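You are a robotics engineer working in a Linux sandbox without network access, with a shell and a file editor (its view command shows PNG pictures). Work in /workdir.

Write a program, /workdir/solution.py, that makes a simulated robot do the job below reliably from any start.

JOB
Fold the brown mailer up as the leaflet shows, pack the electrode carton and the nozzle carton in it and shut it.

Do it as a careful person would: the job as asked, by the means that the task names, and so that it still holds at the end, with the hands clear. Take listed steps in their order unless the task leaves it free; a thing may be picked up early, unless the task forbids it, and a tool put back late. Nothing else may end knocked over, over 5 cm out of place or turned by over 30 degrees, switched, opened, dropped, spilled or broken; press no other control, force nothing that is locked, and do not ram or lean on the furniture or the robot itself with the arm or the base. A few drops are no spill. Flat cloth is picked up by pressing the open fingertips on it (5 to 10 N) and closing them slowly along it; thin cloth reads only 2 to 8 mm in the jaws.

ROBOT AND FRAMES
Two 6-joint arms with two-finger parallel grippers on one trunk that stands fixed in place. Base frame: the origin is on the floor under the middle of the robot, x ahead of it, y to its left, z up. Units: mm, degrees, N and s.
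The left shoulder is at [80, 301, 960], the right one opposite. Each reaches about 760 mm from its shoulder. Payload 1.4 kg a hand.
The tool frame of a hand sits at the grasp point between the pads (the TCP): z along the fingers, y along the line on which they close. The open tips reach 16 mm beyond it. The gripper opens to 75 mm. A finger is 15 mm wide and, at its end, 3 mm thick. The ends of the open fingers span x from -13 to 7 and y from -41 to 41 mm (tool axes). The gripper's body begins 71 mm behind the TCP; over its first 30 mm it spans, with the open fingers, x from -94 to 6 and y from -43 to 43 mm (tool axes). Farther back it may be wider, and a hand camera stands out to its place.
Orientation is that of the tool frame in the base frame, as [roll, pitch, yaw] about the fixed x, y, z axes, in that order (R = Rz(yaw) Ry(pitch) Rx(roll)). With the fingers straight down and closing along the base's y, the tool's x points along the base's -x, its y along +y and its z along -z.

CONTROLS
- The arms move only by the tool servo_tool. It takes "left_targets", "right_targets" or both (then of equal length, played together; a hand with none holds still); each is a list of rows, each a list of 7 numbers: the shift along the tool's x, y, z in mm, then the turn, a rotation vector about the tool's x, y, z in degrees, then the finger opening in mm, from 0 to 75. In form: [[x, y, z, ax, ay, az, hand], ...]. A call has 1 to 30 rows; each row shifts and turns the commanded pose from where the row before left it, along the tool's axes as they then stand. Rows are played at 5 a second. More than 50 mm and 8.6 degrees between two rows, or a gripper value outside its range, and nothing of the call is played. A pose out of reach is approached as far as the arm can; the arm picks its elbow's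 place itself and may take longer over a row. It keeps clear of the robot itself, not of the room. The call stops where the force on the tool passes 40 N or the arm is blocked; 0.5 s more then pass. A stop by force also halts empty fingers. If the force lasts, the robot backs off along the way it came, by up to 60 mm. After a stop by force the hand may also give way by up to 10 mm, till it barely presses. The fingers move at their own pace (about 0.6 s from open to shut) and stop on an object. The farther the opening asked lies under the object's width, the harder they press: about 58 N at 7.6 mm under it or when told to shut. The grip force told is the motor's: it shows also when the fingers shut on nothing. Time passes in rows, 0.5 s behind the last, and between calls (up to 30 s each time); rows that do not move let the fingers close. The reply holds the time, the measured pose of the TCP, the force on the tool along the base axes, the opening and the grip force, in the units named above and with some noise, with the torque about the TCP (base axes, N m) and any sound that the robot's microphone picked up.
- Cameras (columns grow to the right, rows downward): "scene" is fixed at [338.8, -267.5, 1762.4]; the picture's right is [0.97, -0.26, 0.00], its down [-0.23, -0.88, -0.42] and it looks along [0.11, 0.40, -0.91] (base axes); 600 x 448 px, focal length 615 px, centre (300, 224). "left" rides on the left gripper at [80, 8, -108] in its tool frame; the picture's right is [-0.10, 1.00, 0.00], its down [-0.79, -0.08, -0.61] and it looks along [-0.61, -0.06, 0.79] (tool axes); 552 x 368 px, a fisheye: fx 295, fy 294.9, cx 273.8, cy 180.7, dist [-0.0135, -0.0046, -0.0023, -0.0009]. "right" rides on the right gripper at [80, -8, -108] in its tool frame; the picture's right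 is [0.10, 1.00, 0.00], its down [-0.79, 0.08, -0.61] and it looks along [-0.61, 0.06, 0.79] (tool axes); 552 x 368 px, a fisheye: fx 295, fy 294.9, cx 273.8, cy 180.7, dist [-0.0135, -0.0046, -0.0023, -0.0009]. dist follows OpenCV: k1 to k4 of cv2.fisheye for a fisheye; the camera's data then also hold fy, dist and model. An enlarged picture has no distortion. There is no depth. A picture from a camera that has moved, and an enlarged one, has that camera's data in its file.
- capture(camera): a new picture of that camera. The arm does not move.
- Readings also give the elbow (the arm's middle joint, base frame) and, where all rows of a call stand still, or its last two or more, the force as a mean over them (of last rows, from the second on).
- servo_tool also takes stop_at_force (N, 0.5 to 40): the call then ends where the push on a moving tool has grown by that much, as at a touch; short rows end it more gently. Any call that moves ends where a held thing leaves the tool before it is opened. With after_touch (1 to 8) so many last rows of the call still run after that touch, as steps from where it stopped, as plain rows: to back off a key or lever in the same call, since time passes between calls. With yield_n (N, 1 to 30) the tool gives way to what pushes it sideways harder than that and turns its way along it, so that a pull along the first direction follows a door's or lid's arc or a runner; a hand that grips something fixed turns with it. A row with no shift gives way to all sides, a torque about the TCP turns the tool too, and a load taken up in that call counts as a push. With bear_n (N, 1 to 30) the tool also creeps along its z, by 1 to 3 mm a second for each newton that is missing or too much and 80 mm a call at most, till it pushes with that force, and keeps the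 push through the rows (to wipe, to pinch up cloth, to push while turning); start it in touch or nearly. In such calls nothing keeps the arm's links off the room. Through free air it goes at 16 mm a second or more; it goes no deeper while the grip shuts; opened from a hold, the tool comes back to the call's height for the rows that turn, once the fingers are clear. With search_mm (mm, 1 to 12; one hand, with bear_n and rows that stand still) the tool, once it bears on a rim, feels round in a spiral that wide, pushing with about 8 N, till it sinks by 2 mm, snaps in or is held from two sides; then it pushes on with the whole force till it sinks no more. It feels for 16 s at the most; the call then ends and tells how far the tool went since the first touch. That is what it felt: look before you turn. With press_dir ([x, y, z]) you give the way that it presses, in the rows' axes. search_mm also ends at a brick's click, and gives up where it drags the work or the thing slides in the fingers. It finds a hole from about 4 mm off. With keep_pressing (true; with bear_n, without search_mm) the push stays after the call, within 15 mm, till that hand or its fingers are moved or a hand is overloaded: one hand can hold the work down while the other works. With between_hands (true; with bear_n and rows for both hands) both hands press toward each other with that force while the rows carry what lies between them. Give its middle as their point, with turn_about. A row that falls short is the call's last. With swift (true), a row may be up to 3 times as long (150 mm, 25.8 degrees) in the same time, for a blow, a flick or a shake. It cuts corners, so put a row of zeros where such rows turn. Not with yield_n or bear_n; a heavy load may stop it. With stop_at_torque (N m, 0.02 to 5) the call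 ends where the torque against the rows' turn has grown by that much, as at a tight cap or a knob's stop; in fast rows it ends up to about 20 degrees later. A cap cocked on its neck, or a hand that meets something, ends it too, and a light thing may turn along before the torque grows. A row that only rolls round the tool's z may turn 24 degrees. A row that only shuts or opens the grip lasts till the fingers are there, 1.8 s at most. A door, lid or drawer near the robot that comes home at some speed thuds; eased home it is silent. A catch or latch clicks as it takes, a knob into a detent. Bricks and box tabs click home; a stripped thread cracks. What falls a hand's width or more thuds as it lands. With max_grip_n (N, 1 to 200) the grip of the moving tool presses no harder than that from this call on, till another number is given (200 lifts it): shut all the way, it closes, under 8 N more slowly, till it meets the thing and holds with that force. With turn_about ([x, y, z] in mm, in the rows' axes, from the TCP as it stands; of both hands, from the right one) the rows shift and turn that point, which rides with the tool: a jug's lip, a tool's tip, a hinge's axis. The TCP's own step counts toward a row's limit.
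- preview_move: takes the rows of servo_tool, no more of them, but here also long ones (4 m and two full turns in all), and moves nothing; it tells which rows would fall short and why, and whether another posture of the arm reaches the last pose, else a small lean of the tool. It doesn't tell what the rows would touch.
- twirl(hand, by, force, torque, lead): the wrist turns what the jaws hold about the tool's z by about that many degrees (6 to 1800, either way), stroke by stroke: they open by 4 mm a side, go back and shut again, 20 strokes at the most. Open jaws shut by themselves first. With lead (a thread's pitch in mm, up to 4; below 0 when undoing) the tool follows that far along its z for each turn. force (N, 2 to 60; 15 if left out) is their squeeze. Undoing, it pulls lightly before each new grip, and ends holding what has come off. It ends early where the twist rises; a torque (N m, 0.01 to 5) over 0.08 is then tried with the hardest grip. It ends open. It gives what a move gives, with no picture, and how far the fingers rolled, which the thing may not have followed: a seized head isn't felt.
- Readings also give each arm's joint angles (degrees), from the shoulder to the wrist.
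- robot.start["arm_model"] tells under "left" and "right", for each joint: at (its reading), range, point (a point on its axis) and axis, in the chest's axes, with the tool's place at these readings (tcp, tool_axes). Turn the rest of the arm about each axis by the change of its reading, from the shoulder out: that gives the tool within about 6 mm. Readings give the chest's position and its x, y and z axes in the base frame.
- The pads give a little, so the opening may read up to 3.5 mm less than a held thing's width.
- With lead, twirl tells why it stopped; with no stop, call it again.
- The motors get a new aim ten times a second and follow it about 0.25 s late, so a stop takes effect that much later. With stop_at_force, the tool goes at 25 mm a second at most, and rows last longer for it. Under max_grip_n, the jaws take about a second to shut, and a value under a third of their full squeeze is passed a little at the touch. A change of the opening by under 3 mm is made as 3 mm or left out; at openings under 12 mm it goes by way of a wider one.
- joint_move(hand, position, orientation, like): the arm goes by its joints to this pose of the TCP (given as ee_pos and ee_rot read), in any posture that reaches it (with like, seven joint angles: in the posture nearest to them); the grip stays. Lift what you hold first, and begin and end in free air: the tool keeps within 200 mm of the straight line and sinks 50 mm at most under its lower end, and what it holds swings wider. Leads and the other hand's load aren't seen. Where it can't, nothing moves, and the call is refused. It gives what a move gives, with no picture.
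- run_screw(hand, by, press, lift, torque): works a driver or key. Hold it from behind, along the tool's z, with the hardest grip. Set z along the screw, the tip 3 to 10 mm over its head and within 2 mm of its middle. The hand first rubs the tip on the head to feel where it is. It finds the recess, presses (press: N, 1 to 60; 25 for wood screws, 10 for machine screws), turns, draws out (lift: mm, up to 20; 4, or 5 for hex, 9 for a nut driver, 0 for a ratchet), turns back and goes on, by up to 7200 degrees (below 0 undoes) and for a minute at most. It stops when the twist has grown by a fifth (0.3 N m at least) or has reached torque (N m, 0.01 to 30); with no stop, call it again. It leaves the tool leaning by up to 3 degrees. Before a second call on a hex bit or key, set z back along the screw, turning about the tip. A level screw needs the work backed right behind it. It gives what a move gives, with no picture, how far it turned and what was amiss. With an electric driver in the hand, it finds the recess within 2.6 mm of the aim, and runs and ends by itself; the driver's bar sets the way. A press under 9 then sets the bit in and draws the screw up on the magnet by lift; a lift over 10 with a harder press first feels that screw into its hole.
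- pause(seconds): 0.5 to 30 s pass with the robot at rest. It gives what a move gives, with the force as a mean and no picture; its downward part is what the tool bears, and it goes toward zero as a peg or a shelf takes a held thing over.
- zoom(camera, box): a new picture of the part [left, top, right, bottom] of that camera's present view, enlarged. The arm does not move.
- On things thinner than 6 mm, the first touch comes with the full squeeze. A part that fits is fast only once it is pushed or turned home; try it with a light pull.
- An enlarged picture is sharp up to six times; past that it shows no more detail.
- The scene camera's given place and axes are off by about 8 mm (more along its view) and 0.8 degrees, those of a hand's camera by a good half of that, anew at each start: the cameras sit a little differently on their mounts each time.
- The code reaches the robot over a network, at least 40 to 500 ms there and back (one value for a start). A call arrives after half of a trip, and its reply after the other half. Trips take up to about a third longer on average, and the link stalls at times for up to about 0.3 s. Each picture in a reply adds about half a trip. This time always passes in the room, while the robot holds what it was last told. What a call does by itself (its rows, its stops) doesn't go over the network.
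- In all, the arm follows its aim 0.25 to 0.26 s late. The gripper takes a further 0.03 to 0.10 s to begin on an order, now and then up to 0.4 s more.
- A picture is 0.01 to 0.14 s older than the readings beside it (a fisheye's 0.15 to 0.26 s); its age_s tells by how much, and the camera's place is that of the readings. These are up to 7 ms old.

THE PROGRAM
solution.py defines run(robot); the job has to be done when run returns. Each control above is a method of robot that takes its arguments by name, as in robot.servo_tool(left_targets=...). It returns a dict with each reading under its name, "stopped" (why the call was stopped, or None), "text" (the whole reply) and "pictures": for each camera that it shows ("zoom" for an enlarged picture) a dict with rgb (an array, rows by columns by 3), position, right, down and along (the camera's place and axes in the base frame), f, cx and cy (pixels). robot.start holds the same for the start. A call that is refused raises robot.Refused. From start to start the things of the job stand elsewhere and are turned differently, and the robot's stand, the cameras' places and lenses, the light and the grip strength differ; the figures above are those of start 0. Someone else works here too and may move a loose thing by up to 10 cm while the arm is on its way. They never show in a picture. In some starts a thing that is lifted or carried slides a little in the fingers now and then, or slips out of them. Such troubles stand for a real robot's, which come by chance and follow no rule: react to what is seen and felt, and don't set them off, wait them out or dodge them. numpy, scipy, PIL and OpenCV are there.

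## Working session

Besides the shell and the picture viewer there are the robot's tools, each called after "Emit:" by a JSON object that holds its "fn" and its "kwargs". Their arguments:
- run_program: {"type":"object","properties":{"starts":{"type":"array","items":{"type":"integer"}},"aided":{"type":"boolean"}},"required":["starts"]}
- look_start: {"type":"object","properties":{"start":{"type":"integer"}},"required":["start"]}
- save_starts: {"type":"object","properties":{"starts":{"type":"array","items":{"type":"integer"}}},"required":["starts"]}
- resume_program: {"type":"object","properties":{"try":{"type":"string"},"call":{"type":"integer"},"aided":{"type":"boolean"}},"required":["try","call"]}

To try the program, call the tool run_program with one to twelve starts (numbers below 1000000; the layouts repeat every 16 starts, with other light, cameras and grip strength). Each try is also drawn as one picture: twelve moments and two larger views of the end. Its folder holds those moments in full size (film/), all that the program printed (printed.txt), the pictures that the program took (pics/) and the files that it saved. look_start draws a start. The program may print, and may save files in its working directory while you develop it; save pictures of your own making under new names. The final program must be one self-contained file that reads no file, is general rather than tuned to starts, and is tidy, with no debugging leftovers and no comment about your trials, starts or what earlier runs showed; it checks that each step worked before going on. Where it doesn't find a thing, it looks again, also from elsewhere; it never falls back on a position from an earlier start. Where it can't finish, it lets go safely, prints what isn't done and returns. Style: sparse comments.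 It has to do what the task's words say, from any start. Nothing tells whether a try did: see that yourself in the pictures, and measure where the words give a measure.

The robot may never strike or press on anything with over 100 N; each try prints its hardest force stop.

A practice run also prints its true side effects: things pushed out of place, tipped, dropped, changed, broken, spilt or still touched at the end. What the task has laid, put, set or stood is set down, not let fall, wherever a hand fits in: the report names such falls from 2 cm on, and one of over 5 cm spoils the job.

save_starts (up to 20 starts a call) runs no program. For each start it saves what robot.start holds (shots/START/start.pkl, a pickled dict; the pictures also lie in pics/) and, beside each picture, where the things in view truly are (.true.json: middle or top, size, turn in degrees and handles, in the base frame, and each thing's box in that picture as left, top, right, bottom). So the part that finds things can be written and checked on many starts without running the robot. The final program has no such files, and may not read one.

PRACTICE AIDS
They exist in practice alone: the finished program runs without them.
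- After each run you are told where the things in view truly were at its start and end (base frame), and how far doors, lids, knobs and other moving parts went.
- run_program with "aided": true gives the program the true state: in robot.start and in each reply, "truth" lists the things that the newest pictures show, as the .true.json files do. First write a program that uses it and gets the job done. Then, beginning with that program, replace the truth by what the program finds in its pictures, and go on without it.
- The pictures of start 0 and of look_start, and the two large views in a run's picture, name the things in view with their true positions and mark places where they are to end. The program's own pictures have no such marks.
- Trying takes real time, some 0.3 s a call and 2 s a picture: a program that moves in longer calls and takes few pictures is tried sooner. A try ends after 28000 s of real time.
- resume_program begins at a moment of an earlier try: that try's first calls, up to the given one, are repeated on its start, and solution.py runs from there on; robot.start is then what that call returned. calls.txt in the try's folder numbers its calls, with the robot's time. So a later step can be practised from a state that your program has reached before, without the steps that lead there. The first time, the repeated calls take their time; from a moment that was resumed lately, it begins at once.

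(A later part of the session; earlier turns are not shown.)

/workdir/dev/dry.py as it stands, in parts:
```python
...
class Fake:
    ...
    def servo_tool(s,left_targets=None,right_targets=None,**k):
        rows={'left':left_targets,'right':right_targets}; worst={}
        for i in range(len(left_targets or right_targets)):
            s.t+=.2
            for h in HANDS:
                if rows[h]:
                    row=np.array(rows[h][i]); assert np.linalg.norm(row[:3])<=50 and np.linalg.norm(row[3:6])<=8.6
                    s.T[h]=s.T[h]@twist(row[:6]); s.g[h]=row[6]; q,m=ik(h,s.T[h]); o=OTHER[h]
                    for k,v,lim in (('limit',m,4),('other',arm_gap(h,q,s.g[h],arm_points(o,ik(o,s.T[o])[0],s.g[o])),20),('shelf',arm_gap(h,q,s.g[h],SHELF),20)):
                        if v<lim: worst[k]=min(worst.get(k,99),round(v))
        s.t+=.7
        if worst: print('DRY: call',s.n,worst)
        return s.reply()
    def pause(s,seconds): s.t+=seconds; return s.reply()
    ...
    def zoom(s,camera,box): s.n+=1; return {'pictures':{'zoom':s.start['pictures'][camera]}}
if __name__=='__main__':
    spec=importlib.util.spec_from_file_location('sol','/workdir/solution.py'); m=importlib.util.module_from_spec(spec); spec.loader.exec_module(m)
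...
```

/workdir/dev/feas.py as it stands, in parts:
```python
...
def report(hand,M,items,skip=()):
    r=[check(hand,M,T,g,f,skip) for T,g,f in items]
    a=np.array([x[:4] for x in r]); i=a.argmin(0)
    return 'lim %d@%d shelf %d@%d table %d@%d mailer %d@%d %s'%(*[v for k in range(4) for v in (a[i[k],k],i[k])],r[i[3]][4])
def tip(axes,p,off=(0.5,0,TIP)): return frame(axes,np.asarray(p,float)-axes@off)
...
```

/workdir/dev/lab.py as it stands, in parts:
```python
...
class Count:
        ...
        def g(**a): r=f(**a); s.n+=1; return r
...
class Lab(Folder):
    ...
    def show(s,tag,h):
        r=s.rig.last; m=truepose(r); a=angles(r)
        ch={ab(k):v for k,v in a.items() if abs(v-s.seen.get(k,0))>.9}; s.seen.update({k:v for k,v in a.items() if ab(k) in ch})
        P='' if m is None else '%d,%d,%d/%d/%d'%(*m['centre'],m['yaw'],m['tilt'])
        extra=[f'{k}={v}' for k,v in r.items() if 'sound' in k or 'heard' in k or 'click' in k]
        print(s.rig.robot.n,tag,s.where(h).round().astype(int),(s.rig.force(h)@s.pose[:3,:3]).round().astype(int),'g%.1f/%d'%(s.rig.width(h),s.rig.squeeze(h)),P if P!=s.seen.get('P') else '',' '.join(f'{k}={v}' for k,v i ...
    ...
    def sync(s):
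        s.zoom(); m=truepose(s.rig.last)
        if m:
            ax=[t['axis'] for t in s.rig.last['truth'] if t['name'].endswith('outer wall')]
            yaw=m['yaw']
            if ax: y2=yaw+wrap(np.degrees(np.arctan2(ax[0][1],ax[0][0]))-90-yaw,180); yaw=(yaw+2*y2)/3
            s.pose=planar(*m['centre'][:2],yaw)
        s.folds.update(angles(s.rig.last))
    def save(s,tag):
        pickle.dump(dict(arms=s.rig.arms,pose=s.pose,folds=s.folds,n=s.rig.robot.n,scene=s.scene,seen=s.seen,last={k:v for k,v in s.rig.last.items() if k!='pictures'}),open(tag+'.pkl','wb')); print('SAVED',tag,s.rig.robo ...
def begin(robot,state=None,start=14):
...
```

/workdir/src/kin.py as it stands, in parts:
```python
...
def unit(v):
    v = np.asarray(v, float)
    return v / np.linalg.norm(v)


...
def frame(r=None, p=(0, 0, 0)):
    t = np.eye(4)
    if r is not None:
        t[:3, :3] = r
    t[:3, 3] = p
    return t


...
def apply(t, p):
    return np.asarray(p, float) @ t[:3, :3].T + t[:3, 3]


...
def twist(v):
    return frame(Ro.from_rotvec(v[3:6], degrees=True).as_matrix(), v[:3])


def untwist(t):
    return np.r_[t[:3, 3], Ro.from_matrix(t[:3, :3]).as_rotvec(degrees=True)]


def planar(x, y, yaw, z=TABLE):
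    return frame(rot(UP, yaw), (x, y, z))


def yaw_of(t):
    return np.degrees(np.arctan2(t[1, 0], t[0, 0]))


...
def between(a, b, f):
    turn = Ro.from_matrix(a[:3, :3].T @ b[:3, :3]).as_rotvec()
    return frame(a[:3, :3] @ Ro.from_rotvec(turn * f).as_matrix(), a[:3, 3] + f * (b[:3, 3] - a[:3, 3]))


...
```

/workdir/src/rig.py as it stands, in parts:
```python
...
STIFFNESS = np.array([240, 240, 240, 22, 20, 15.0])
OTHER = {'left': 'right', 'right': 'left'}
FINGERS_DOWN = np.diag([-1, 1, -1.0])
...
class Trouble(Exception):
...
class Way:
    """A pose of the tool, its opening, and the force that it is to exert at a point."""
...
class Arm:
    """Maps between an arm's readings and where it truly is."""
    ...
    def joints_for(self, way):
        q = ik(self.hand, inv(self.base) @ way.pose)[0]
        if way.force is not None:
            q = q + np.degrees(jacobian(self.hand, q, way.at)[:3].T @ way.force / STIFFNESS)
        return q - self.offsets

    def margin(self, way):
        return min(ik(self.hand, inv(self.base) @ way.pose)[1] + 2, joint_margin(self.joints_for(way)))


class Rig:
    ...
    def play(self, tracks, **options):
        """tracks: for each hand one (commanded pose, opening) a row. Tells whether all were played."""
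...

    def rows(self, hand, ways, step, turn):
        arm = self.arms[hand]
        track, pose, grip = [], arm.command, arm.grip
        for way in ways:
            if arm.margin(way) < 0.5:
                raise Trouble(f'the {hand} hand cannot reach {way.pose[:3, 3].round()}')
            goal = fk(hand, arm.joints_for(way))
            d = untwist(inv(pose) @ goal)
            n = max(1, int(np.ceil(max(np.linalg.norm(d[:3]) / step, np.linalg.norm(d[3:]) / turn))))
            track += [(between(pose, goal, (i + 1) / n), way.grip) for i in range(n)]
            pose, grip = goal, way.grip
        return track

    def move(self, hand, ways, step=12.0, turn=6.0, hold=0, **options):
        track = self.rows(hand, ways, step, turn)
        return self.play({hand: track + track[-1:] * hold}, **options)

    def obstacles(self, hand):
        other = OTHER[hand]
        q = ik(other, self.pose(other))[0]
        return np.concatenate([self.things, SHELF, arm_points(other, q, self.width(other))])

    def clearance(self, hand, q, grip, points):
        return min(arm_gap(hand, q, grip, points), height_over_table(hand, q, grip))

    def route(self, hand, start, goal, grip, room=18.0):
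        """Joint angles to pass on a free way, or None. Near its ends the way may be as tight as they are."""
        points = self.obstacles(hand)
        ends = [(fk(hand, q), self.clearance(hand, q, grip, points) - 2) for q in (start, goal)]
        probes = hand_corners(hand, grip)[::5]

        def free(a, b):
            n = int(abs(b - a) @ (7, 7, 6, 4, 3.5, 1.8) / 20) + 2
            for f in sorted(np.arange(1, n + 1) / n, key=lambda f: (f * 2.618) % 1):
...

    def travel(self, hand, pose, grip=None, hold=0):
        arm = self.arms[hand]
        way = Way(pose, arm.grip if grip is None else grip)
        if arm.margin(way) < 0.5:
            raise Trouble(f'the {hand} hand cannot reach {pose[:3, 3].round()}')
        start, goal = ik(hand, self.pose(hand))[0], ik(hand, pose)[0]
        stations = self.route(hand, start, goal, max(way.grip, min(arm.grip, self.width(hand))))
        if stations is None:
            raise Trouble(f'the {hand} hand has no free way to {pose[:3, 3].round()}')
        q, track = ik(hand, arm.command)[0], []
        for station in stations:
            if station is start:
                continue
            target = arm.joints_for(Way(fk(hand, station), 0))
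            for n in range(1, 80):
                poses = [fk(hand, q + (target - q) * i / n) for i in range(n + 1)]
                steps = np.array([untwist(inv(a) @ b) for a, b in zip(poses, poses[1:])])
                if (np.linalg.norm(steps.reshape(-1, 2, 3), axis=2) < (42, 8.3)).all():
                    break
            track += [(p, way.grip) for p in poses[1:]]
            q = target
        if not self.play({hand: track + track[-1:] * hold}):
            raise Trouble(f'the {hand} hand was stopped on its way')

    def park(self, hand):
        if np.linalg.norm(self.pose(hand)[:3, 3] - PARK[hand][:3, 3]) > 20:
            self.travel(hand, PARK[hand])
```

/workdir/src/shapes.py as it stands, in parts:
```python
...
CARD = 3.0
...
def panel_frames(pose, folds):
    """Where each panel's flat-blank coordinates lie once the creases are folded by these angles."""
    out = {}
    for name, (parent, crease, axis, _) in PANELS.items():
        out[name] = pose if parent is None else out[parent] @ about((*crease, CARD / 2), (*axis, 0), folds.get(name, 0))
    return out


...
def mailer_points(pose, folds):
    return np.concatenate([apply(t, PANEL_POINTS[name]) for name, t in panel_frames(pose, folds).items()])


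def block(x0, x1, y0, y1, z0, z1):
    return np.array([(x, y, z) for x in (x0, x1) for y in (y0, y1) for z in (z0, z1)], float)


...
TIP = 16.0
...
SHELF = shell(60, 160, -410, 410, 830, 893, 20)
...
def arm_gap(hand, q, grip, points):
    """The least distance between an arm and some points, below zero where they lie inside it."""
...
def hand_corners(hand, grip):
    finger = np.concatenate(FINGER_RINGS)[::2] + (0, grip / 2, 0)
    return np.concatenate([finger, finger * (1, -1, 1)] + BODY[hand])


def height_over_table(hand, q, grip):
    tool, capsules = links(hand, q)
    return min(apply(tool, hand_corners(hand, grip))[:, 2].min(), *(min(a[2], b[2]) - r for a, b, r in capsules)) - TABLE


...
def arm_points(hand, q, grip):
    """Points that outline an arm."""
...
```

```bash
cd /workdir; cp src/fold.py old/fold_v1.py; cat > src/fold.py <<'E'
from rig import *

X, Y = np.array([1.0, 0, 0]), np.array([0, 1.0, 0])
TIPS = (0.5, 0, TIP)


def sin(deg):
    return np.sin(np.radians(deg))


def cos(deg):
    return np.cos(np.radians(deg))


def slanted(toward, lean, camera, tilt=0.0):
    """Tool axes: fingers down, the hand tilted toward its camera's side, then leant toward another."""
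    upright = aim(-cos(tilt) * UP - sin(tilt) * unit(camera), unit(camera))
    return rot(unit(np.cross(UP, toward)), lean) @ upright


class Folder:
    def __init__(self, rig):
        self.rig, self.pose, self.folds = rig, None, {}

    def way(self, axes, point, grip, offset=TIPS, force=None):
        """The point `offset` of the tool at a point in the mailer's frame, exerting a force there."""
        pose = self.pose @ frame(axes, np.asarray(point, float) - axes @ offset)
        return Way(pose, grip, None if force is None else self.pose[:3, :3] @ force, apply(self.pose, point))

    def where(self, hand, offset=TIPS):
        return apply(inv(self.pose) @ self.rig.pose(hand), offset)

    def refresh(self):
        self.rig.things = mailer_points(self.pose, self.folds)

    def approach(self, hand, way, back=(0, 0, 25), hold=0):
        self.refresh()
        self.rig.travel(hand, frame(None, self.pose[:3, :3] @ back) @ way.pose, way.grip, hold=hold)

    def behind(self, name, folds, spot, axes, gap=0.0, push=0.0, grip=0.0):
        """The shut fingertips against a panel's outer face, at a spot in the flat blank's coordinates."""
        panel = panel_frames(np.eye(4), {**self.folds, **folds})[name]
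        normal = panel[:3, 2]
        reach = (block(-4.5, 5.5, -3, 3, -1, 0) @ axes.T @ normal).max()
        return self.way(axes, apply(panel, (*spot, 0)) - (reach + gap) * normal, grip, force=push * normal)

    def hold_down(self, hand, spot, axes, press=22, grip=0):
        point = np.array([*spot, CARD + 3 * abs(axes[2, 1])])
        self.approach(hand, self.way(axes, point, grip))
        self.rig.move(hand, [self.way(axes, point + 4 * UP, grip), self.way(axes, point, grip, force=-press * UP)], step=10, hold=1)
        self.show('hold', hand)

    def let_go(self, hand, shift=(0, 0, 30)):
        pose, grip = self.rig.pose(hand), self.rig.arms[hand].grip
        self.rig.move(hand, [Way(frame(None, s) @ pose, grip) for s in (6 * UP, self.pose[:3, :3] @ shift)], step=20)

    def slide(self, hand, goals, spot=(0, 8)):
        """Two open fingertips bear on the floor panel and push the blank over the table."""
        rig, point = self.rig, np.array([*spot, CARD])

        def ways(turn, poses, height=0.0, press=11):
            axes = slanted(X, 0, rot(UP, turn) @ X)
            return [Way(p @ frame(axes, point + height * UP - axes @ TIPS), 70, -press * UP, apply(p, point)) for p in poses]

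        path = [between(a, b, f) for a, b in zip([self.pose] + goals, goals) for f in np.linspace(0, 1, 9)]
        turn = max(range(0, 360, 15), key=lambda t: min(rig.arms[hand].margin(w) for w in ways(t, path)))
        self.approach(hand, ways(turn, path[:1], press=0)[0])
        rig.move(hand, ways(turn, path[:1], 4, 0) + ways(turn, path[:1]), step=10, hold=1); self.show('down', hand)
        rig.move(hand, ways(turn, path), step=9, turn=4, hold=1)
        self.pose = goals[-1]; self.show('slid', hand)
        rig.move(hand, ways(turn, path[-1:], 4, 0), step=3)
        rig.move(hand, ways(turn, path[-1:], 40, 0), step=20); self.show('up', hand)

    def pry(self, hand, hinge, out, camera, length, roll):
        """One fingertip bears down beside the crease, the other grips the flap's edge, and the hand rolls."""
        rig, hinge = self.rig, np.array([*hinge, 0.0])
        inner = -np.sign(slanted(out, 0, camera)[:, 1] @ out)

        def on_pivot(angle, grip, width, press):
            return self.way(slanted(-out, angle, camera), pivot, grip, (0.5, inner * width / 2, TIP), -press * UP)

        def astride(z, grip, press=0):
            middle = hinge + out * (length + min(6, (75 - length - 3) / 2) - 37.5) + z * UP
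            return self.way(slanted(out, 2.6, camera), middle, grip, force=-press * UP)

        self.approach(hand, astride(0, 75))
        rig.move(hand, [astride(5, 75), astride(1.5, 75, 15)], step=10, hold=2); self.show('down', hand)
        rig.move(hand, [astride(1.5, length - 2, 15)], hold=3, max_grip_n=11); self.show('close', hand)
        width = rig.width(hand)
        pivot = self.where(hand, (0.5, inner * width / 2, TIP))
        rig.move(hand, [on_pivot(roll, width - 6, width - 1, 15)], turn=4, hold=4); self.show('roll', hand)
        rig.move(hand, [on_pivot(roll, min(75, width + 14), min(75, width + 14), 13)], hold=2); self.show('free', hand)
        rig.move(hand, [Way(rig.pose(hand) @ frame(None, (0, 0, -8)), 75), Way(frame(None, 50 * UP) @ rig.pose(hand), 75)], step=20, max_grip_n=200)
        self.show('away', hand)

    def push_wall(self, hand, name, out, camera, top, lead):
        """Shut fingertips lift a wall from behind, bend it well past upright and keep it there until it sets."""
        rig = self.rig

        def at(angle, gap=0.0, load=1.0):
            axes = slanted(out, np.interp(angle, (25, 40, 90, 140), lead), camera)
            push = load * 0.25 * np.radians(0.46 * angle + 3) / 0.047
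            return self.behind(name, {name: angle}, (18, out[1] * 98.5), axes, gap, push)

        rig.move(hand, [at(a) for a in range(32, top, 8)] + [at(top)], step=9, hold=2); self.show('top', hand)
        rig.last = rig.robot.pause(seconds=8); self.show('held', hand)
        rig.move(hand, [at(a, load=max(0, a - 80) / (top - 80)) for a in range(top, 70, -10)] + [at(70, 6, 0)], step=12); self.show('off', hand)
        self.folds[name] = 82
        self.let_go(hand, 25 * out + 15 * UP)

    def walls(self):
        rig, (left, right) = self.rig, HANDS
        self.pry(right, (30, -51.5), -Y, -X, 59.5, 42)
        self.folds['front'] = 20
        self.hold_down(right, (18, -38), slanted(-Y, 47, -X))
        self.pry(left, (0, 210), Y, -X, 52.2, 40)
        self.folds['tuck'] = 20

        def under(y, z, lean):
            return self.way(slanted(Y, lean, -X), (18, 51.5 + y, z), 0)

        self.approach(left, under(224, 6, 52), back=(0, 5, 12))
        rig.move(left, [under(224, 6, 52), under(194, 7, 52)], step=9, hold=1); self.show('in', left)
        rig.move(left, [under(190, 35, 62), under(174, 75, 72), under(143, 110, 74)], step=12, hold=1); self.show('lift', left)
        rig.move(left, [under(128, 88, 74), under(88, 52, 73)], step=12, hold=1); self.show('half', left)
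        rig.move(left, [under(48, 19, 70)], step=9, hold=1); self.show('deep', left)
        self.push_wall(left, 'back', Y, -X, 138, (70, 70, 55, 40))
        self.let_go(right, (0, -25, 50))
        self.sync()
        self.hold_down(left, (18, 10), slanted(-Y, 6, -X))
        axes = slanted(-Y, 54, -X)
        self.approach(right, self.way(axes, (18, -122, 6), 0), back=(0, -5, 12))
        rig.move(right, [self.way(axes, (18, -122, 6), 0), self.way(axes, (18, -96, 8), 0)], step=9, hold=1); self.show('in', right)
        self.push_wall(right, 'front', -Y, -X, 135, (56, 58, 55, 52))
        self.let_go(left, (0, -5, 70))
E
cat > solution.py <<'E'
import sys; sys.path.insert(0,'/workdir/dev')
from lab import *
def run(robot):
    J=begin(robot); rig=J.rig; L,R=HANDS
    J.slide(R,[planar(365,65,0),planar(365,-20,0)]); rig.park(R); J.sync(); J.show('A',R); J.save('poseA')
    J.walls(); J.sync(); J.save('walls')
E
python3 - <<'E'
s=open('/workdir/dev/dry.py').read()
s=s.replace("if worst: print('DRY: call',s.n,worst)","if worst: print('DRY:',worst)")
s=s.replace("('shelf',arm_gap(h,q,s.g[h],SHELF),20)","('shelf',arm_gap(h,q,s.g[h],SHELF),20),('table',height_over_table(h,q,s.g[h]),-12)")
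open('/workdir/dev/dry.py','w').write(s)
E
python3 dev/dry.py 14 2>&1 | cut -c1-150| tail -48
```

```text
3 down [ 10   3 -10] [0 0 0] g70.0/0  
5 slid [ 1  6 -7] [0 0 0] g70.0/0  
7 up [ 0  8 43] [0 0 0] g70.0/0  
9 A [ -96 -420  214] [0 0 0] g70.0/0  
SAVED poseA 9
11 down [ 30 -84 -11] [0 0 0] g75.0/0  
12 close [ 30 -84 -11] [0 0 0] g61.5/0  
Traceback (most recent call last):
  File "/workdir/dev/dry.py", line 36, in <module>
    os.chdir('/tmp'); f=Fake(int(sys.argv[1])); t=time.time(); m.run(f); print('calls',f.n,'time',round(f.t),'cpu',round(time.time()-t))
                                                               ~~~~~^^^
  File "/workdir/solution.py", line 6, in run
    J.walls(); J.sync(); J.save('walls')
    ~~~~~~~^^
  File "/workdir/src/fold.py", line 113, in walls
    self.pry(right, (30, -51.5), -Y, -X, 59.5, 42)
    ~~~~~~~~^^^^^^^^^^^^^^^^^^^^^^^^^^^^^^^^^^^^^^
  File "/workdir/src/fold.py", line 91, in pry
    rig.move(hand, [on_pivot(roll, width - 6, width - 1, 15)], turn=4, hold=4); self.show('roll', hand)
    ~~~~~~~~^^^^^^^^^^^^^^^^^^^^^^^^^^^^^^^^^^^^^^^^^^^^^^^^^^^^^^^^^^^^^^^^^^
  File "/workdir/src/rig.py", line 101, in move
    track = self.rows(hand, ways, step, turn)
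  File "/workdir/src/rig.py", line 92, in rows
    raise Trouble(f'the {hand} hand cannot reach {way.pose[:3, 3].round()}')
rig.Trouble: the right hand cannot reach [396. -85. 762.]
```

```bash
cd /workdir; cat > /tmp/a.py <<'E'
import sys; sys.path.insert(0,'/workdir/dev')
from feas import *
for name,hand,p,out in (('front','right',(30,-47,0),-Y),('front','left',(30,-47,0),-Y),('tuck','left',(0,205,0),Y)):
  for M in (planar(330,-20,0),planar(365,-20,0),planar(440,-20,0),planar(365,-80,0),planar(365,-20,-15)):
    print(name,hand,M[:2,3],int(yaw_of(M)),[int(ik(hand,M@tip(slanted(-out,r,-X),p))[1]) for r in (0,20,30,40,50)],ik(hand,M@tip(slanted(-out,45,-X),p))[0])
E
python3 /tmp/a.py
```

```text
front right [330. -20.] 0 [47, 25, 11, -7, -46] [ 46.  93.  14. 109. 119.  56.]
front right [365. -20.] 0 [42, 19, 2, -33, -68] [ 44.  93.  14. 108. 121.  53.]
front right [440. -20.] 0 [18, -36, -61, -87, -118] [ 39.  93.  14. 105. 124.  48.]
front right [365. -80.] 0 [47, 29, 18, 4, -22] [ 39.  81.  38.  93. 124.  48.]
front right [365. -20.] -14 [45, 18, 0, -40, -78] [ 40.  94.  14. 112. 114.  64.]
front left [330. -20.] 0 [24, 53, 63, 56, 48] [ 35.  50. 104.  -4.  54.  44.]
front left [365. -20.] 0 [2, 42, 52, 55, 46] [32. 55. 94.  3. 53. 42.]
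front left [440. -20.] 0 [-65, -3, 20, 32, 40] [28. 67. 66. 21. 51. 37.]
front left [365. -80.] 0 [-52, 21, 37, 48, 50] [38. 60. 83.  5. 56. 48.]
front left [365. -20.] -14 [0, 32, 41, 47, 40] [33. 61. 79. 23. 48. 25.]
tuck left [330. -20.] 0 [56, 45, 36, 26, 14] [ 38.  59.  86.  67. 124.  48.]
tuck left [365. -20.] 0 [54, 41, 33, 22, 10] [ 35.  64.  75.  71. 125.  45.]
tuck left [440. -20.] 0 [43, 30, 21, 9, -11] [ 30.  80.  40.  87. 128.  39.]
tuck left [365. -80.] 0 [51, 33, 22, 10, -6] [ 41.  74.  54.  85. 122.  51.]
tuck left [365. -20.] -14 [46, 41, 36, 29, 19] [ 35.  65.  71.  63. 132.  27.]
```

```bash
cd /workdir; cat > /tmp/a.py <<'E'
import sys; sys.path.insert(0,'/workdir/dev')
from feas import *
for name,hand,p,out in (('front','right',(-30,-47,0),-Y),('front','left',(-30,-47,0),-Y),('tuck','left',(-20,205,0),Y)):
  for tilt in (0,12):
   for M in (planar(330,0,0),planar(395,0,0),planar(395,-40,0),planar(395,-90,0)):
    print(name,hand,tilt,M[:2,3],[int(ik(hand,M@tip(slanted(-out,r,-X,tilt),p-(r==0)*out*-33))[1]) for r in (0,20,30,40,50)])
E
python3 /tmp/a.py
```

```text
front right 0 [330.   0.] [55, 29, 15, 0, -29]
front right 0 [395.   0.] [47, 20, 4, -29, -65]
front right 0 [395. -40.] [50, 27, 15, 0, -33]
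front right 0 [395. -90.] [53, 35, 25, 12, -2]
front right 12 [330.   0.] [52, 40, 26, 11, -6]
front right 12 [395.   0.] [63, 35, 21, 3, -33]
front right 12 [395. -40.] [60, 43, 30, 16, -1]
front right 12 [395. -90.] [53, 50, 40, 28, 13]
front left 0 [330.   0.] [35, 68, 62, 55, 49]
front left 0 [395.   0.] [14, 56, 64, 55, 46]
front left 0 [395. -40.] [-27, 46, 57, 57, 49]
front left 0 [395. -90.] [-66, 30, 45, 55, 52]
front left 12 [330.   0.] [48, 59, 51, 44, 39]
front left 12 [395.   0.] [36, 71, 65, 58, 53]
front left 12 [395. -40.] [16, 62, 68, 65, 58]
front left 12 [395. -90.] [-36, 48, 60, 62, 58]
tuck left 0 [330.   0.] [47, 50, 41, 32, 21]
tuck left 0 [395.   0.] [55, 42, 35, 25, 13]
tuck left 0 [395. -40.] [53, 38, 28, 17, 3]
tuck left 0 [395. -90.] [51, 31, 19, 5, -14]
tuck left 12 [330.   0.] [34, 47, 54, 45, 33]
tuck left 12 [395.   0.] [50, 59, 51, 42, 30]
tuck left 12 [395. -40.] [53, 54, 44, 33, 20]
tuck left 12 [395. -90.] [58, 46, 35, 22, 6]
```

```bash
cd /workdir; python3 - <<'E'
s=open('src/fold.py').read()
s=s.replace("slanted(-out, angle, camera), pivot, grip, (0.5, inner","slanted(-out, angle, camera, 12), pivot, grip, (4, inner")
s=s.replace("slanted(out, 2.6, camera), middle, grip, force=-press * UP)","slanted(out, 2.6, camera, 12), middle, grip, (4, 0, TIP), -press * UP)")
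s=s.replace("pivot = self.where(hand, (0.5, inner","pivot = self.where(hand, (4, inner")
s=s.replace("(30, -51.5), -Y","(-30, -51.5), -Y")
open('src/fold.py','w').write(s)
E
sed -i 's/planar(365,-20,0)/planar(365,-40,0)/' solution.py;  python3 dev/dry.py 14 2>&1 | cut -c1-150| tail -42
```

```text
13 roll [-32 -64  -5] [0 0 0] g59.5/0  
DRY: {'table': -20}
14 free [-32 -72   3] [0 0 0] g75.0/0  
DRY: {'table': -14}
15 away [-32 -72  53] [0 0 0] g75.0/0  
DRY: {'table': -31}
17 hold [ 15 -60 -29] [0 0 0] g0.0/0  
19 down [ -9 236  -5] [0 0 0] g75.0/0  
20 close [ -9 236  -5] [0 0 0] g54.2/0  
DRY: {'table': -22}
21 roll [-11 218  -4] [0 0 0] g52.2/0  
DRY: {'table': -21}
22 free [-11 226   4] [0 0 0] g68.2/0  
DRY: {'table': -17}
23 away [-11 226  54] [0 0 0] g75.0/0  
25 in [ 18 245   7] [0 0 0] g0.0/0  
26 lift [ 18 195 110] [0 0 0] g0.0/0  
27 half [ 18 139  52] [0 0 0] g0.0/0  
28 deep [18 99 19] [0 0 0] g0.0/0  
29 top [17 17 31] [0 0 0] g0.0/0  
30 held [17 17 31] [0 0 0] g0.0/0  
31 off [18 77 42] [0 0 0] g0.0/0  
DRY: {'table': -25}
Traceback (most recent call last):
  File "/workdir/dev/dry.py", line 36, in <module>
    os.chdir('/tmp'); f=Fake(int(sys.argv[1])); t=time.time(); m.run(f); print('calls',f.n,'time',round(f.t),'cpu',round(time.time()-t))
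                                                               ~~~~~^^^
  File "/workdir/solution.py", line 6, in run
    J.walls(); J.sync(); J.save('walls')
    ~~~~~~~^^
  File "/workdir/src/fold.py", line 130, in walls
    self.hold_down(left, (18, 10), slanted(-Y, 6, -X))
    ~~~~~~~~~~~~~~^^^^^^^^^^^^^^^^^^^^^^^^^^^^^^^^^^^^
  File "/workdir/src/fold.py", line 49, in hold_down
    self.approach(hand, self.way(axes, point, grip))
    ~~~~~~~~~~~~~^^^^^^^^^^^^^^^^^^^^^^^^^^^^^^^^^^^
  File "/workdir/src/fold.py", line 38, in approach
    self.rig.travel(hand, frame(None, self.pose[:3, :3] @ back) @ way.pose, way.grip, hold=hold)
    ~~~~~~~~~~~~~~~^^^^^^^^^^^^^^^^^^^^^^^^^^^^^^^^^^^^^^^^^^^^^^^^^^^^^^^^^^^^^^^^^^^^^^^^^^^^^
  File "/workdir/src/rig.py", line 157, in travel
    raise Trouble(f'the {hand} hand has no free way to {pose[:3, 3].round()}')
rig.Trouble: the left hand has no free way to [384. -32. 784.]
```

```bash
cd /workdir; python3 - <<'E'
s=open('/workdir/dev/dry.py').read()
s=s.replace("if __name__=='__main__':","_jf=Arm.joints_for\nif __name__=='__main__':\n    Arm.joints_for=lambda s,w:_jf(s,Way(w.pose,w.grip))")
s=s.replace("height_over_table(h,q,s.g[h]),-12","height_over_table(h,q,s.g[h]),-6")
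open('/workdir/dev/dry.py','w').write(s)
E
python3 dev/dry.py 14 2>&1 | cut -c1-150| tail -22
cat > /tmp/a.py <<'E'
import sys; sys.path.insert(0,'/workdir/dev')
from feas import *
f={'back':82,'tuck':20,'front':20,'lid':4}
for M in (planar(330,-40,0),planar(395,-40,0)):
  for hand in HANDS:
    for lean,tilt in ((6,0),(6,12),(12,12),(6,-15),(6,30)):
        print(M[:2,3],hand,lean,tilt,report(hand,M,[(tip(slanted(-Y,lean,-X,tilt),(18,10,z)),0,f) for z in (3,28,70,120)],('floor',)))
E
python3 /tmp/a.py
```

```text
29 top [18 18 34] [0 0 0] g0.0/0  
30 held [18 18 34] [0 0 0] g0.0/0  
31 off [18 77 42] [0 0 0] g0.0/0  
Traceback (most recent call last):
  File "/workdir/dev/dry.py", line 38, in <module>
    os.chdir('/tmp'); f=Fake(int(sys.argv[1])); t=time.time(); m.run(f); print('calls',f.n,'time',round(f.t),'cpu',round(time.time()-t))
                                                               ~~~~~^^^
  File "/workdir/solution.py", line 6, in run
    J.walls(); J.sync(); J.save('walls')
    ~~~~~~~^^
  File "/workdir/src/fold.py", line 130, in walls
    self.hold_down(left, (18, 10), slanted(-Y, 6, -X))
    ~~~~~~~~~~~~~~^^^^^^^^^^^^^^^^^^^^^^^^^^^^^^^^^^^^
  File "/workdir/src/fold.py", line 49, in hold_down
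    self.approach(hand, self.way(axes, point, grip))
    ~~~~~~~~~~~~~^^^^^^^^^^^^^^^^^^^^^^^^^^^^^^^^^^^
  File "/workdir/src/fold.py", line 38, in approach
    self.rig.travel(hand, frame(None, self.pose[:3, :3] @ back) @ way.pose, way.grip, hold=hold)
    ~~~~~~~~~~~~~~~^^^^^^^^^^^^^^^^^^^^^^^^^^^^^^^^^^^^^^^^^^^^^^^^^^^^^^^^^^^^^^^^^^^^^^^^^^^^^
  File "/workdir/src/rig.py", line 157, in travel
    raise Trouble(f'the {hand} hand has no free way to {pose[:3, 3].round()}')
rig.Trouble: the left hand has no free way to [384. -32. 784.]
[330. -40.] left 6 0 lim 6@3 shelf 50@0 table 2@0 mailer 8@3 tuck
[330. -40.] left 6 12 lim 22@3 shelf 50@0 table 1@0 mailer 8@3 tuck
[330. -40.] left 12 12 lim 12@3 shelf 50@0 table 1@0 mailer 16@3 tuck
[330. -40.] left 6 -15 lim -31@3 shelf 50@0 table 1@0 mailer 0@3 tuck
[330. -40.] left 6 30 lim 41@3 shelf 18@0 table 0@0 mailer 8@3 tuck
[330. -40.] right 6 0 lim 29@3 shelf 50@0 table 2@0 mailer 8@3 tuck
[330. -40.] right 6 12 lim 43@3 shelf 50@0 table 1@0 mailer -12@0 tuck
[330. -40.] right 12 12 lim 49@3 shelf 50@0 table 1@0 mailer 8@0 tuck
[330. -40.] right 6 -15 lim 11@3 shelf 50@0 table 1@0 mailer 8@3 tuck
[330. -40.] right 6 30 lim 50@0 shelf 18@0 table 0@0 mailer -18@0 tuck
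[395. -40.] left 6 0 lim -37@3 shelf 50@0 table 2@0 mailer -4@3 tuck
[395. -40.] left 6 12 lim 11@3 shelf 50@0 table 1@0 mailer 8@3 tuck
[395. -40.] left 12 12 lim -19@3 shelf 50@0 table 1@0 mailer 15@3 tuck
[395. -40.] left 6 -15 lim -79@3 shelf 50@0 table 0@0 mailer -11@3 tuck
[395. -40.] left 6 30 lim 39@3 shelf 50@0 table 0@0 mailer 8@3 tuck
[395. -40.] right 6 0 lim 20@3 shelf 50@0 table 2@0 mailer 8@3 tuck
[395. -40.] right 6 12 lim 37@3 shelf 50@0 table 1@0 mailer -6@0 tuck
[395. -40.] right 12 12 lim 43@3 shelf 50@0 table 1@0 mailer 14@0 tuck
[395. -40.] right 6 -15 lim -21@3 shelf 50@0 table 1@0 mailer 11@3 tuck
[395. -40.] right 6 30 lim 61@3 shelf 50@0 table 0@0 mailer -12@0 tuck
```

```bash
cd /workdir; python3 - <<'E'
s=open('src/rig.py').read()
a=s.index("    def route("); b=s.index("    def travel(")
new='''    def route(self, hand, start, goal, grip, room=16.0):
        """Joint angles to pass on a free way, or None. Near its ends the way may be as tight as they are."""
        points = self.obstacles(hand)
        probes = hand_corners(hand, grip)[::5]
        ends = [(apply(fk(hand, q), probes), self.clearance(hand, q, grip, points) - 2) for q in (start, goal)]

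        def clear(q):
            at = apply(fk(hand, q), probes)
            need = min(room, *(gap + 0.12 * np.linalg.norm(at - end, axis=1).max() for end, gap in ends))
            return self.clearance(hand, q, grip, points) >= need

        def free(a, b):
            n = int(abs(b - a) @ SWEEP / 20) + 2
            return all(clear(a + (b - a) * f) for f in sorted(np.arange(1, n + 1) / n, key=lambda f: (f * 2.618) % 1))

        def nearest(tree, q):
            return min(tree, key=lambda path: abs(path[-1] - q) @ SWEEP)

        trees = [[[start]], [[goal]]]
        path = [start, goal] if free(start, goal) else None
        for attempt in range(0 if path else 700):
            grown, other = trees[attempt % 2], trees[1 - attempt % 2]
            branch = grown[-self.random.integers(1, min(len(grown), 12) + 1)] if attempt % 3 else grown[0]
            pose = fk(hand, branch[-1])
            shift = self.random.normal(25 * UP - 25 * pose[:3, 2], 35) * self.random.uniform(0.4, 1.8)
            aimed = between(pose, fk(hand, other[0][0]), self.random.uniform(0, 0.5) ** 2)
            q, margin = ik(hand, frame(None, shift) @ aimed @ twist(np.r_[0, 0, 0, self.random.normal(0, 7, 3)]))
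            if margin > 3 and free(branch[-1], q):
                grown.append(branch + [q])
                link = nearest(other, q)
                if free(q, link[-1]):
                    path = (grown[-1] + link[::-1])[::1 - 2 * (attempt % 2)]
                    break
        if path is None:
            return None
        stations = [0]
        while stations[-1] < len(path) - 1:
            i = stations[-1]
            stations.append(next(k for k in range(len(path) - 1, i, -1) if k == i + 1 or free(path[i], path[k])))
        return [path[i] for i in stations[1:]]

'''
s=s[:a]+new+s[b:]
s=s.replace("OTHER = {","SWEEP = np.array([7, 7, 6, 4, 3.5, 1.8])\nOTHER = {")
s=s.replace("            if station is start:\n                continue\n","")
open('src/rig.py','w').write(s)
s=open('src/fold.py').read()
s=s.replace("slanted(-Y, 6, -X))","slanted(-Y, 7, -X, 12))")
open('src/fold.py','w').write(s)
E
python3 dev/dry.py 14 2>&1 | cut -c1-150| tail -12
```

```text
29 top [18 18 34] [0 0 0] g0.0/0  
30 held [18 18 34] [0 0 0] g0.0/0  
31 off [18 77 42] [0 0 0] g0.0/0  
36 hold [18 10  3] [0 0 0] g0.0/0  
38 in [ 18 -96   8] [0 0 0] g0.0/0  
DRY: {'other': 5}
39 top [ 18 -20  36] [0 0 0] g0.0/0  
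40 held [ 18 -20  36] [0 0 0] g0.0/0  
DRY: {'other': 5}
41 off [ 18 -77  42] [0 0 0] g0.0/0  
SAVED walls 44
calls 44 time 109 cpu 3
```

Emit:
{"fn": "resume_program", "kwargs": {"try": "006_start14", "call": 1, "aided": true}}

```text
start 14: the program crashed; ended at 26 s after 8 calls; force stops 0; side effects: none; picture: runs/027_start14/film.png
truly, at the start (base frame, mm): brown mailer middle [374.0, 60.0, 741.0], turned -86.0 degrees; electrode carton middle [340.0, 415.0, 748.0], turned 61.0 degrees; brown mailer inside top [378.0, 61.0, 743.0], turned -86.0 degrees; nozzle carton middle [440.0, -198.0, 748.0], turned 62.0 degrees; brown mailer left wall top middle [362.0, 211.0, 741.0], turned to -0.0 degrees (shut 90.0, open 0.0); brown mailer left outer wall middle [365.0, 178.0, 741.0], turned to -0.0 degrees (shut 90.0, open 0.0); brown mailer right front ear middle [303.0, -53.0, 741.0], turned to -0.0 degrees (shut 90.0, open 0.0); brown mailer left inner wall middle [360.0, 243.0, 741.0], turned to -0.0 degrees (shut 90.0, open 0.0); brown mailer left front ear middle [286.0, 161.0, 741.0], turned to -0.0 degrees (shut 90.0, open 0.0); brown mailer left back ear middle [445.0, 174.0, 741.0], turned to 0.0 degrees (shut 90.0, open 0.0); brown mailer front wall middle [293.0, 54.0, 741.0], turned to 0.0 degrees (shut 90.0, open 0.0); brown mailer right outer wall middle [383.0, -57.0, 741.0], turned to -0.0 degrees (shut 90.0, open 0.0); brown mailer right wall top middle [385.0, -90.0, 741.0], turned to -0.0 degrees (shut 90.0, open 0.0); brown mailer right inner wall middle [388.0, -122.0, 741.0], turned to -0.0 degrees (shut 90.0, open 0.0); brown mailer back wall middle [455.0, 67.0, 741.0], turned to -0.0 degrees (shut 90.0, open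 0.0); brown mailer left lid wing middle [526.0, 171.0, 741.0], turned to 0.0 degrees (shut 90.0, open 0.0)
truly, at the end (base frame, mm): brown mailer middle [337.0, 12.0, 742.0], turned -77.0 degrees; electrode carton middle [340.0, 415.0, 748.0], turned 61.0 degrees; brown mailer inside top [341.0, 13.0, 743.0], turned -77.0 degrees; nozzle carton middle [441.0, -199.0, 748.0], turned 61.0 degrees; brown mailer right inner wall middle [378.0, -166.0, 742.0], turned to 0.0 degrees (shut 90.0, open 0.0); brown mailer left inner wall middle [297.0, 191.0, 742.0], turned to 0.0 degrees (shut 90.0, open 0.0); brown mailer right wall top middle [371.0, -135.0, 742.0], turned to 0.0 degrees (shut 90.0, open 0.0); brown mailer left wall top middle [304.0, 160.0, 742.0], turned to -0.1 degrees (shut 90.0, open 0.0); brown mailer right front ear middle [284.0, -110.0, 742.0], turned to 0.0 degrees (shut 90.0, open 0.0); brown mailer right outer wall middle [364.0, -103.0, 742.0], turned to 0.0 degrees (shut 90.0, open 0.0); brown mailer left outer wall middle [311.0, 127.0, 742.0], turned to 0.0 degrees (shut 90.0, open 0.0); brown mailer left back ear middle [391.0, 135.0, 742.0], turned to 0.4 degrees (shut 90.0, open 0.0); brown mailer left front ear middle [236.0, 99.0, 742.0], turned to 0.0 degrees (shut 90.0, open 0.0)
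truly, parts that move: brown mailer left wall top turns from 90 (shut) to 0 (open) degrees: -0 at the start, -0.1 to -0 on the way, -0.1 at the end; brown mailer left outer wall turns from 90 (shut) to 0 (open) degrees: -0 at the start, -0 to 0.2 on the way, 0 at the end; brown mailer right front ear turns from 90 (shut) to 0 (open) degrees: -0 at the start, -0 to -0 on the way, 0 at the end; brown mailer left inner wall turns from 90 (shut) to 0 (open) degrees: -0 at the start, -0 to -0 on the way, 0 at the end; brown mailer left front ear turns from 90 (shut) to 0 (open) degrees: -0 at the start, -0 to -0 on the way, 0 at the end; brown mailer left back ear turns from 90 (shut) to 0 (open) degrees: 0 at the start, 0 to 0.4 on the way, 0.4 at the end; brown mailer front wall turns from 90 (shut) to 0 (open) degrees: 0 at the start, 0 to 0.2 on the way, 0.2 at the end; brown mailer right outer wall turns from 90 (shut) to 0 (open) degrees: -0 at the start, -0 to 0.3 on the way, 0 at the end
3 down [3 6 1] [ 0  1 12] g69.9/0 374,60,741/-86/0 
5 slid [13 32  4] [ 2  8 15] g69.4/0 340,20,741/-77/0 
7 up [ 0  9 44] [ 1  1 -2] g69.9/0 337,12,742/-77/0 
9 A [ 426 -165  213] [1 1 0] g69.9/0  
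SAVED poseA 9
Traceback (most recent call last):
  File "solution.py", line 6, in run
    J.walls(); J.sync(); J.save('walls')
    ~~~~~~~^^
  File "/workdir/src/fold.py", line 113, in walls
    self.pry(right, (-30, -51.5), -Y, -X, 59.5, 42)
    ~~~~~~~~^^^^^^^^^^^^^^^^^^^^^^^^^^^^^^^^^^^^^^^
  File "/workdir/src/fold.py", line 86, in pry
    self.approach(hand, astride(0, 75))
    ~~~~~~~~~~~~~^^^^^^^^^^^^^^^^^^^^^^
  File "/workdir/src/fold.py", line 38, in approach
    self.rig.travel(hand, frame(None, self.pose[:3, :3] @ back) @ way.pose, way.grip, hold=hold)
    ~~~~~~~~~~~~~~~^^^^^^^^^^^^^^^^^^^^^^^^^^^^^^^^^^^^^^^^^^^^^^^^^^^^^^^^^^^^^^^^^^^^^^^^^^^^^
  File "/workdir/src/rig.py", line 158, in travel
    raise Trouble(f'the {hand} hand cannot reach {pose[:3, 3].round()}')
rig.Trouble: the right hand cannot reach [252.  23. 781.]
```

```bash
cd /workdir; python3 - <<'E'
s=open('src/rig.py').read()
a=s.index("    def rows("); b=s.index("    def obstacles(")
new='''    def together(self, ways, step=12.0, turn=6.0, hold=0, **options):
        """Straight moves through the ways given for one hand or, in step, for both."""
        tracks = {hand: [(self.arms[hand].command, 0)] for hand in ways}
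        for stage in zip(*ways.values()):
            goals = {}
            for hand, way in zip(ways, stage):
                if self.arms[hand].margin(way) < 0.5:
                    raise Trouble(f'the {hand} hand cannot reach {way.pose[:3, 3].round()}')
                goals[hand] = (tracks[hand][-1][0], fk(hand, self.arms[hand].joints_for(way)), way.grip)
            moves = np.array([untwist(inv(a) @ b) for a, b, _ in goals.values()]).reshape(-1, 2, 3)
            n = int((np.linalg.norm(moves, axis=2) / (step, turn)).max()) + 1
            for hand, (a, b, grip) in goals.items():
                tracks[hand] += [(between(a, b, (i + 1) / n), grip) for i in range(n)]
        return self.play({hand: track[1:] + track[-1:] * hold for hand, track in tracks.items()}, **options)

    def move(self, hand, ways, **options):
        return self.together({hand: ways}, **options)

'''
s=s[:a]+new+s[b:]
open('src/rig.py','w').write(s)
s=open('src/fold.py').read()
a=s.index("    def slide("); b=s.index("    def pry(")
new='''    def slide(self, goal):
        """Both hands bear on opposite corners of the flat blank and draw it over the table."""
        rig = self.rig
        path = [between(self.pose, goal, f) for f in np.linspace(0, 1, 9)]

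        def ways(spot, poses, height=0.0, press=0.0):
            found = {}
            for hand, s in SIDE.items():
                axes = slanted(s * Y, 18, -X, 12)
                points = [apply(pose, (*s * spot, CARD + 2 + height)) for pose in poses]
                found[hand] = [Way(frame(axes, p - axes @ TIPS), 0, -press * UP, p) for p in points]
            return found

        def ease(spot):
            return min(rig.ease(dict(zip(HANDS, pair))) for pair in zip(*ways(spot, path[::4]).values()))

        spot = max((np.array(p) * (a, b) for p in ((75, 100), (115, 80), (138, 42)) for a in (1, -1) for b in (1, -1)), key=ease)
        print('spot', spot, ease(spot))
        self.refresh()
        for hand, (way,) in ways(spot, path[:1], 25).items():
            rig.travel(hand, way.pose, 0)
        rig.together(ways(spot, path[:1], 0, 10), step=9, hold=1); self.show('down', 'left'); self.show('down', 'right')
        rig.together(ways(spot, path, 0, 10), step=10, hold=1)
        self.pose = goal; self.show('slid', 'left'); self.show('slid', 'right')
        rig.together(ways(spot, path[-1:], 4), step=2)
        rig.together(ways(spot, path[-1:], 40), step=20); self.show('up', 'left')

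'''
s=s[:a]+new+s[b:]
open('src/fold.py','w').write(s)
s=open('src/rig.py').read()
s=s.replace("    def obstacles(self","""    def ease(self, ways):
        \"\"\"How far a pose of both hands is from the joints' limits, the shelf and the other arm.\"\"\"
        q = {hand: ik(hand, way.pose)[0] for hand, way in ways.items()}
        apart = arm_gap('left', q['left'], 75, arm_points('right', q['right'], 75))
        return min(apart, *(min(self.arms[hand].margin(way) * 2, arm_gap(hand, q[hand], 75, SHELF)) for hand, way in ways.items()))

    def obstacles(self""")
open('src/rig.py','w').write(s)
E
cat > solution.py <<'E'
import sys; sys.path.insert(0,'/workdir/dev')
from lab import *
def run(robot):
    J=begin(robot); rig=J.rig; L,R=HANDS
    J.slide(planar(365,60,0)); J.sync(); J.show('A',R); J.slide(planar(365,-40,0)); rig.park(L); J.sync(); J.show('A',R); J.save('poseA')
    J.walls(); J.sync(); J.save('walls')
E
python3 dev/dry.py 14 2>&1 | cut -c1-150| grep -v '^[0-9]'
```

```text
spot [-138   42] 2.1229675326031128
DRY: {'shelf': -9}
DRY: {'shelf': -3}
DRY: {'shelf': -13}
spot [  75 -100] 0.32037848117316514
DRY: {'shelf': 1, 'other': -22}
DRY: {'other': -21, 'shelf': 4}
DRY: {'other': -1, 'shelf': 5}
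DRY: {'other': 0, 'shelf': 5}
DRY: {'other': 1, 'shelf': 4}
DRY: {'other': -4, 'shelf': 4}
DRY: {'other': 10}
SAVED poseA 16
DRY: {'other': 5}
DRY: {'other': 5}
SAVED walls 51
calls 51 time 125 cpu 12
```

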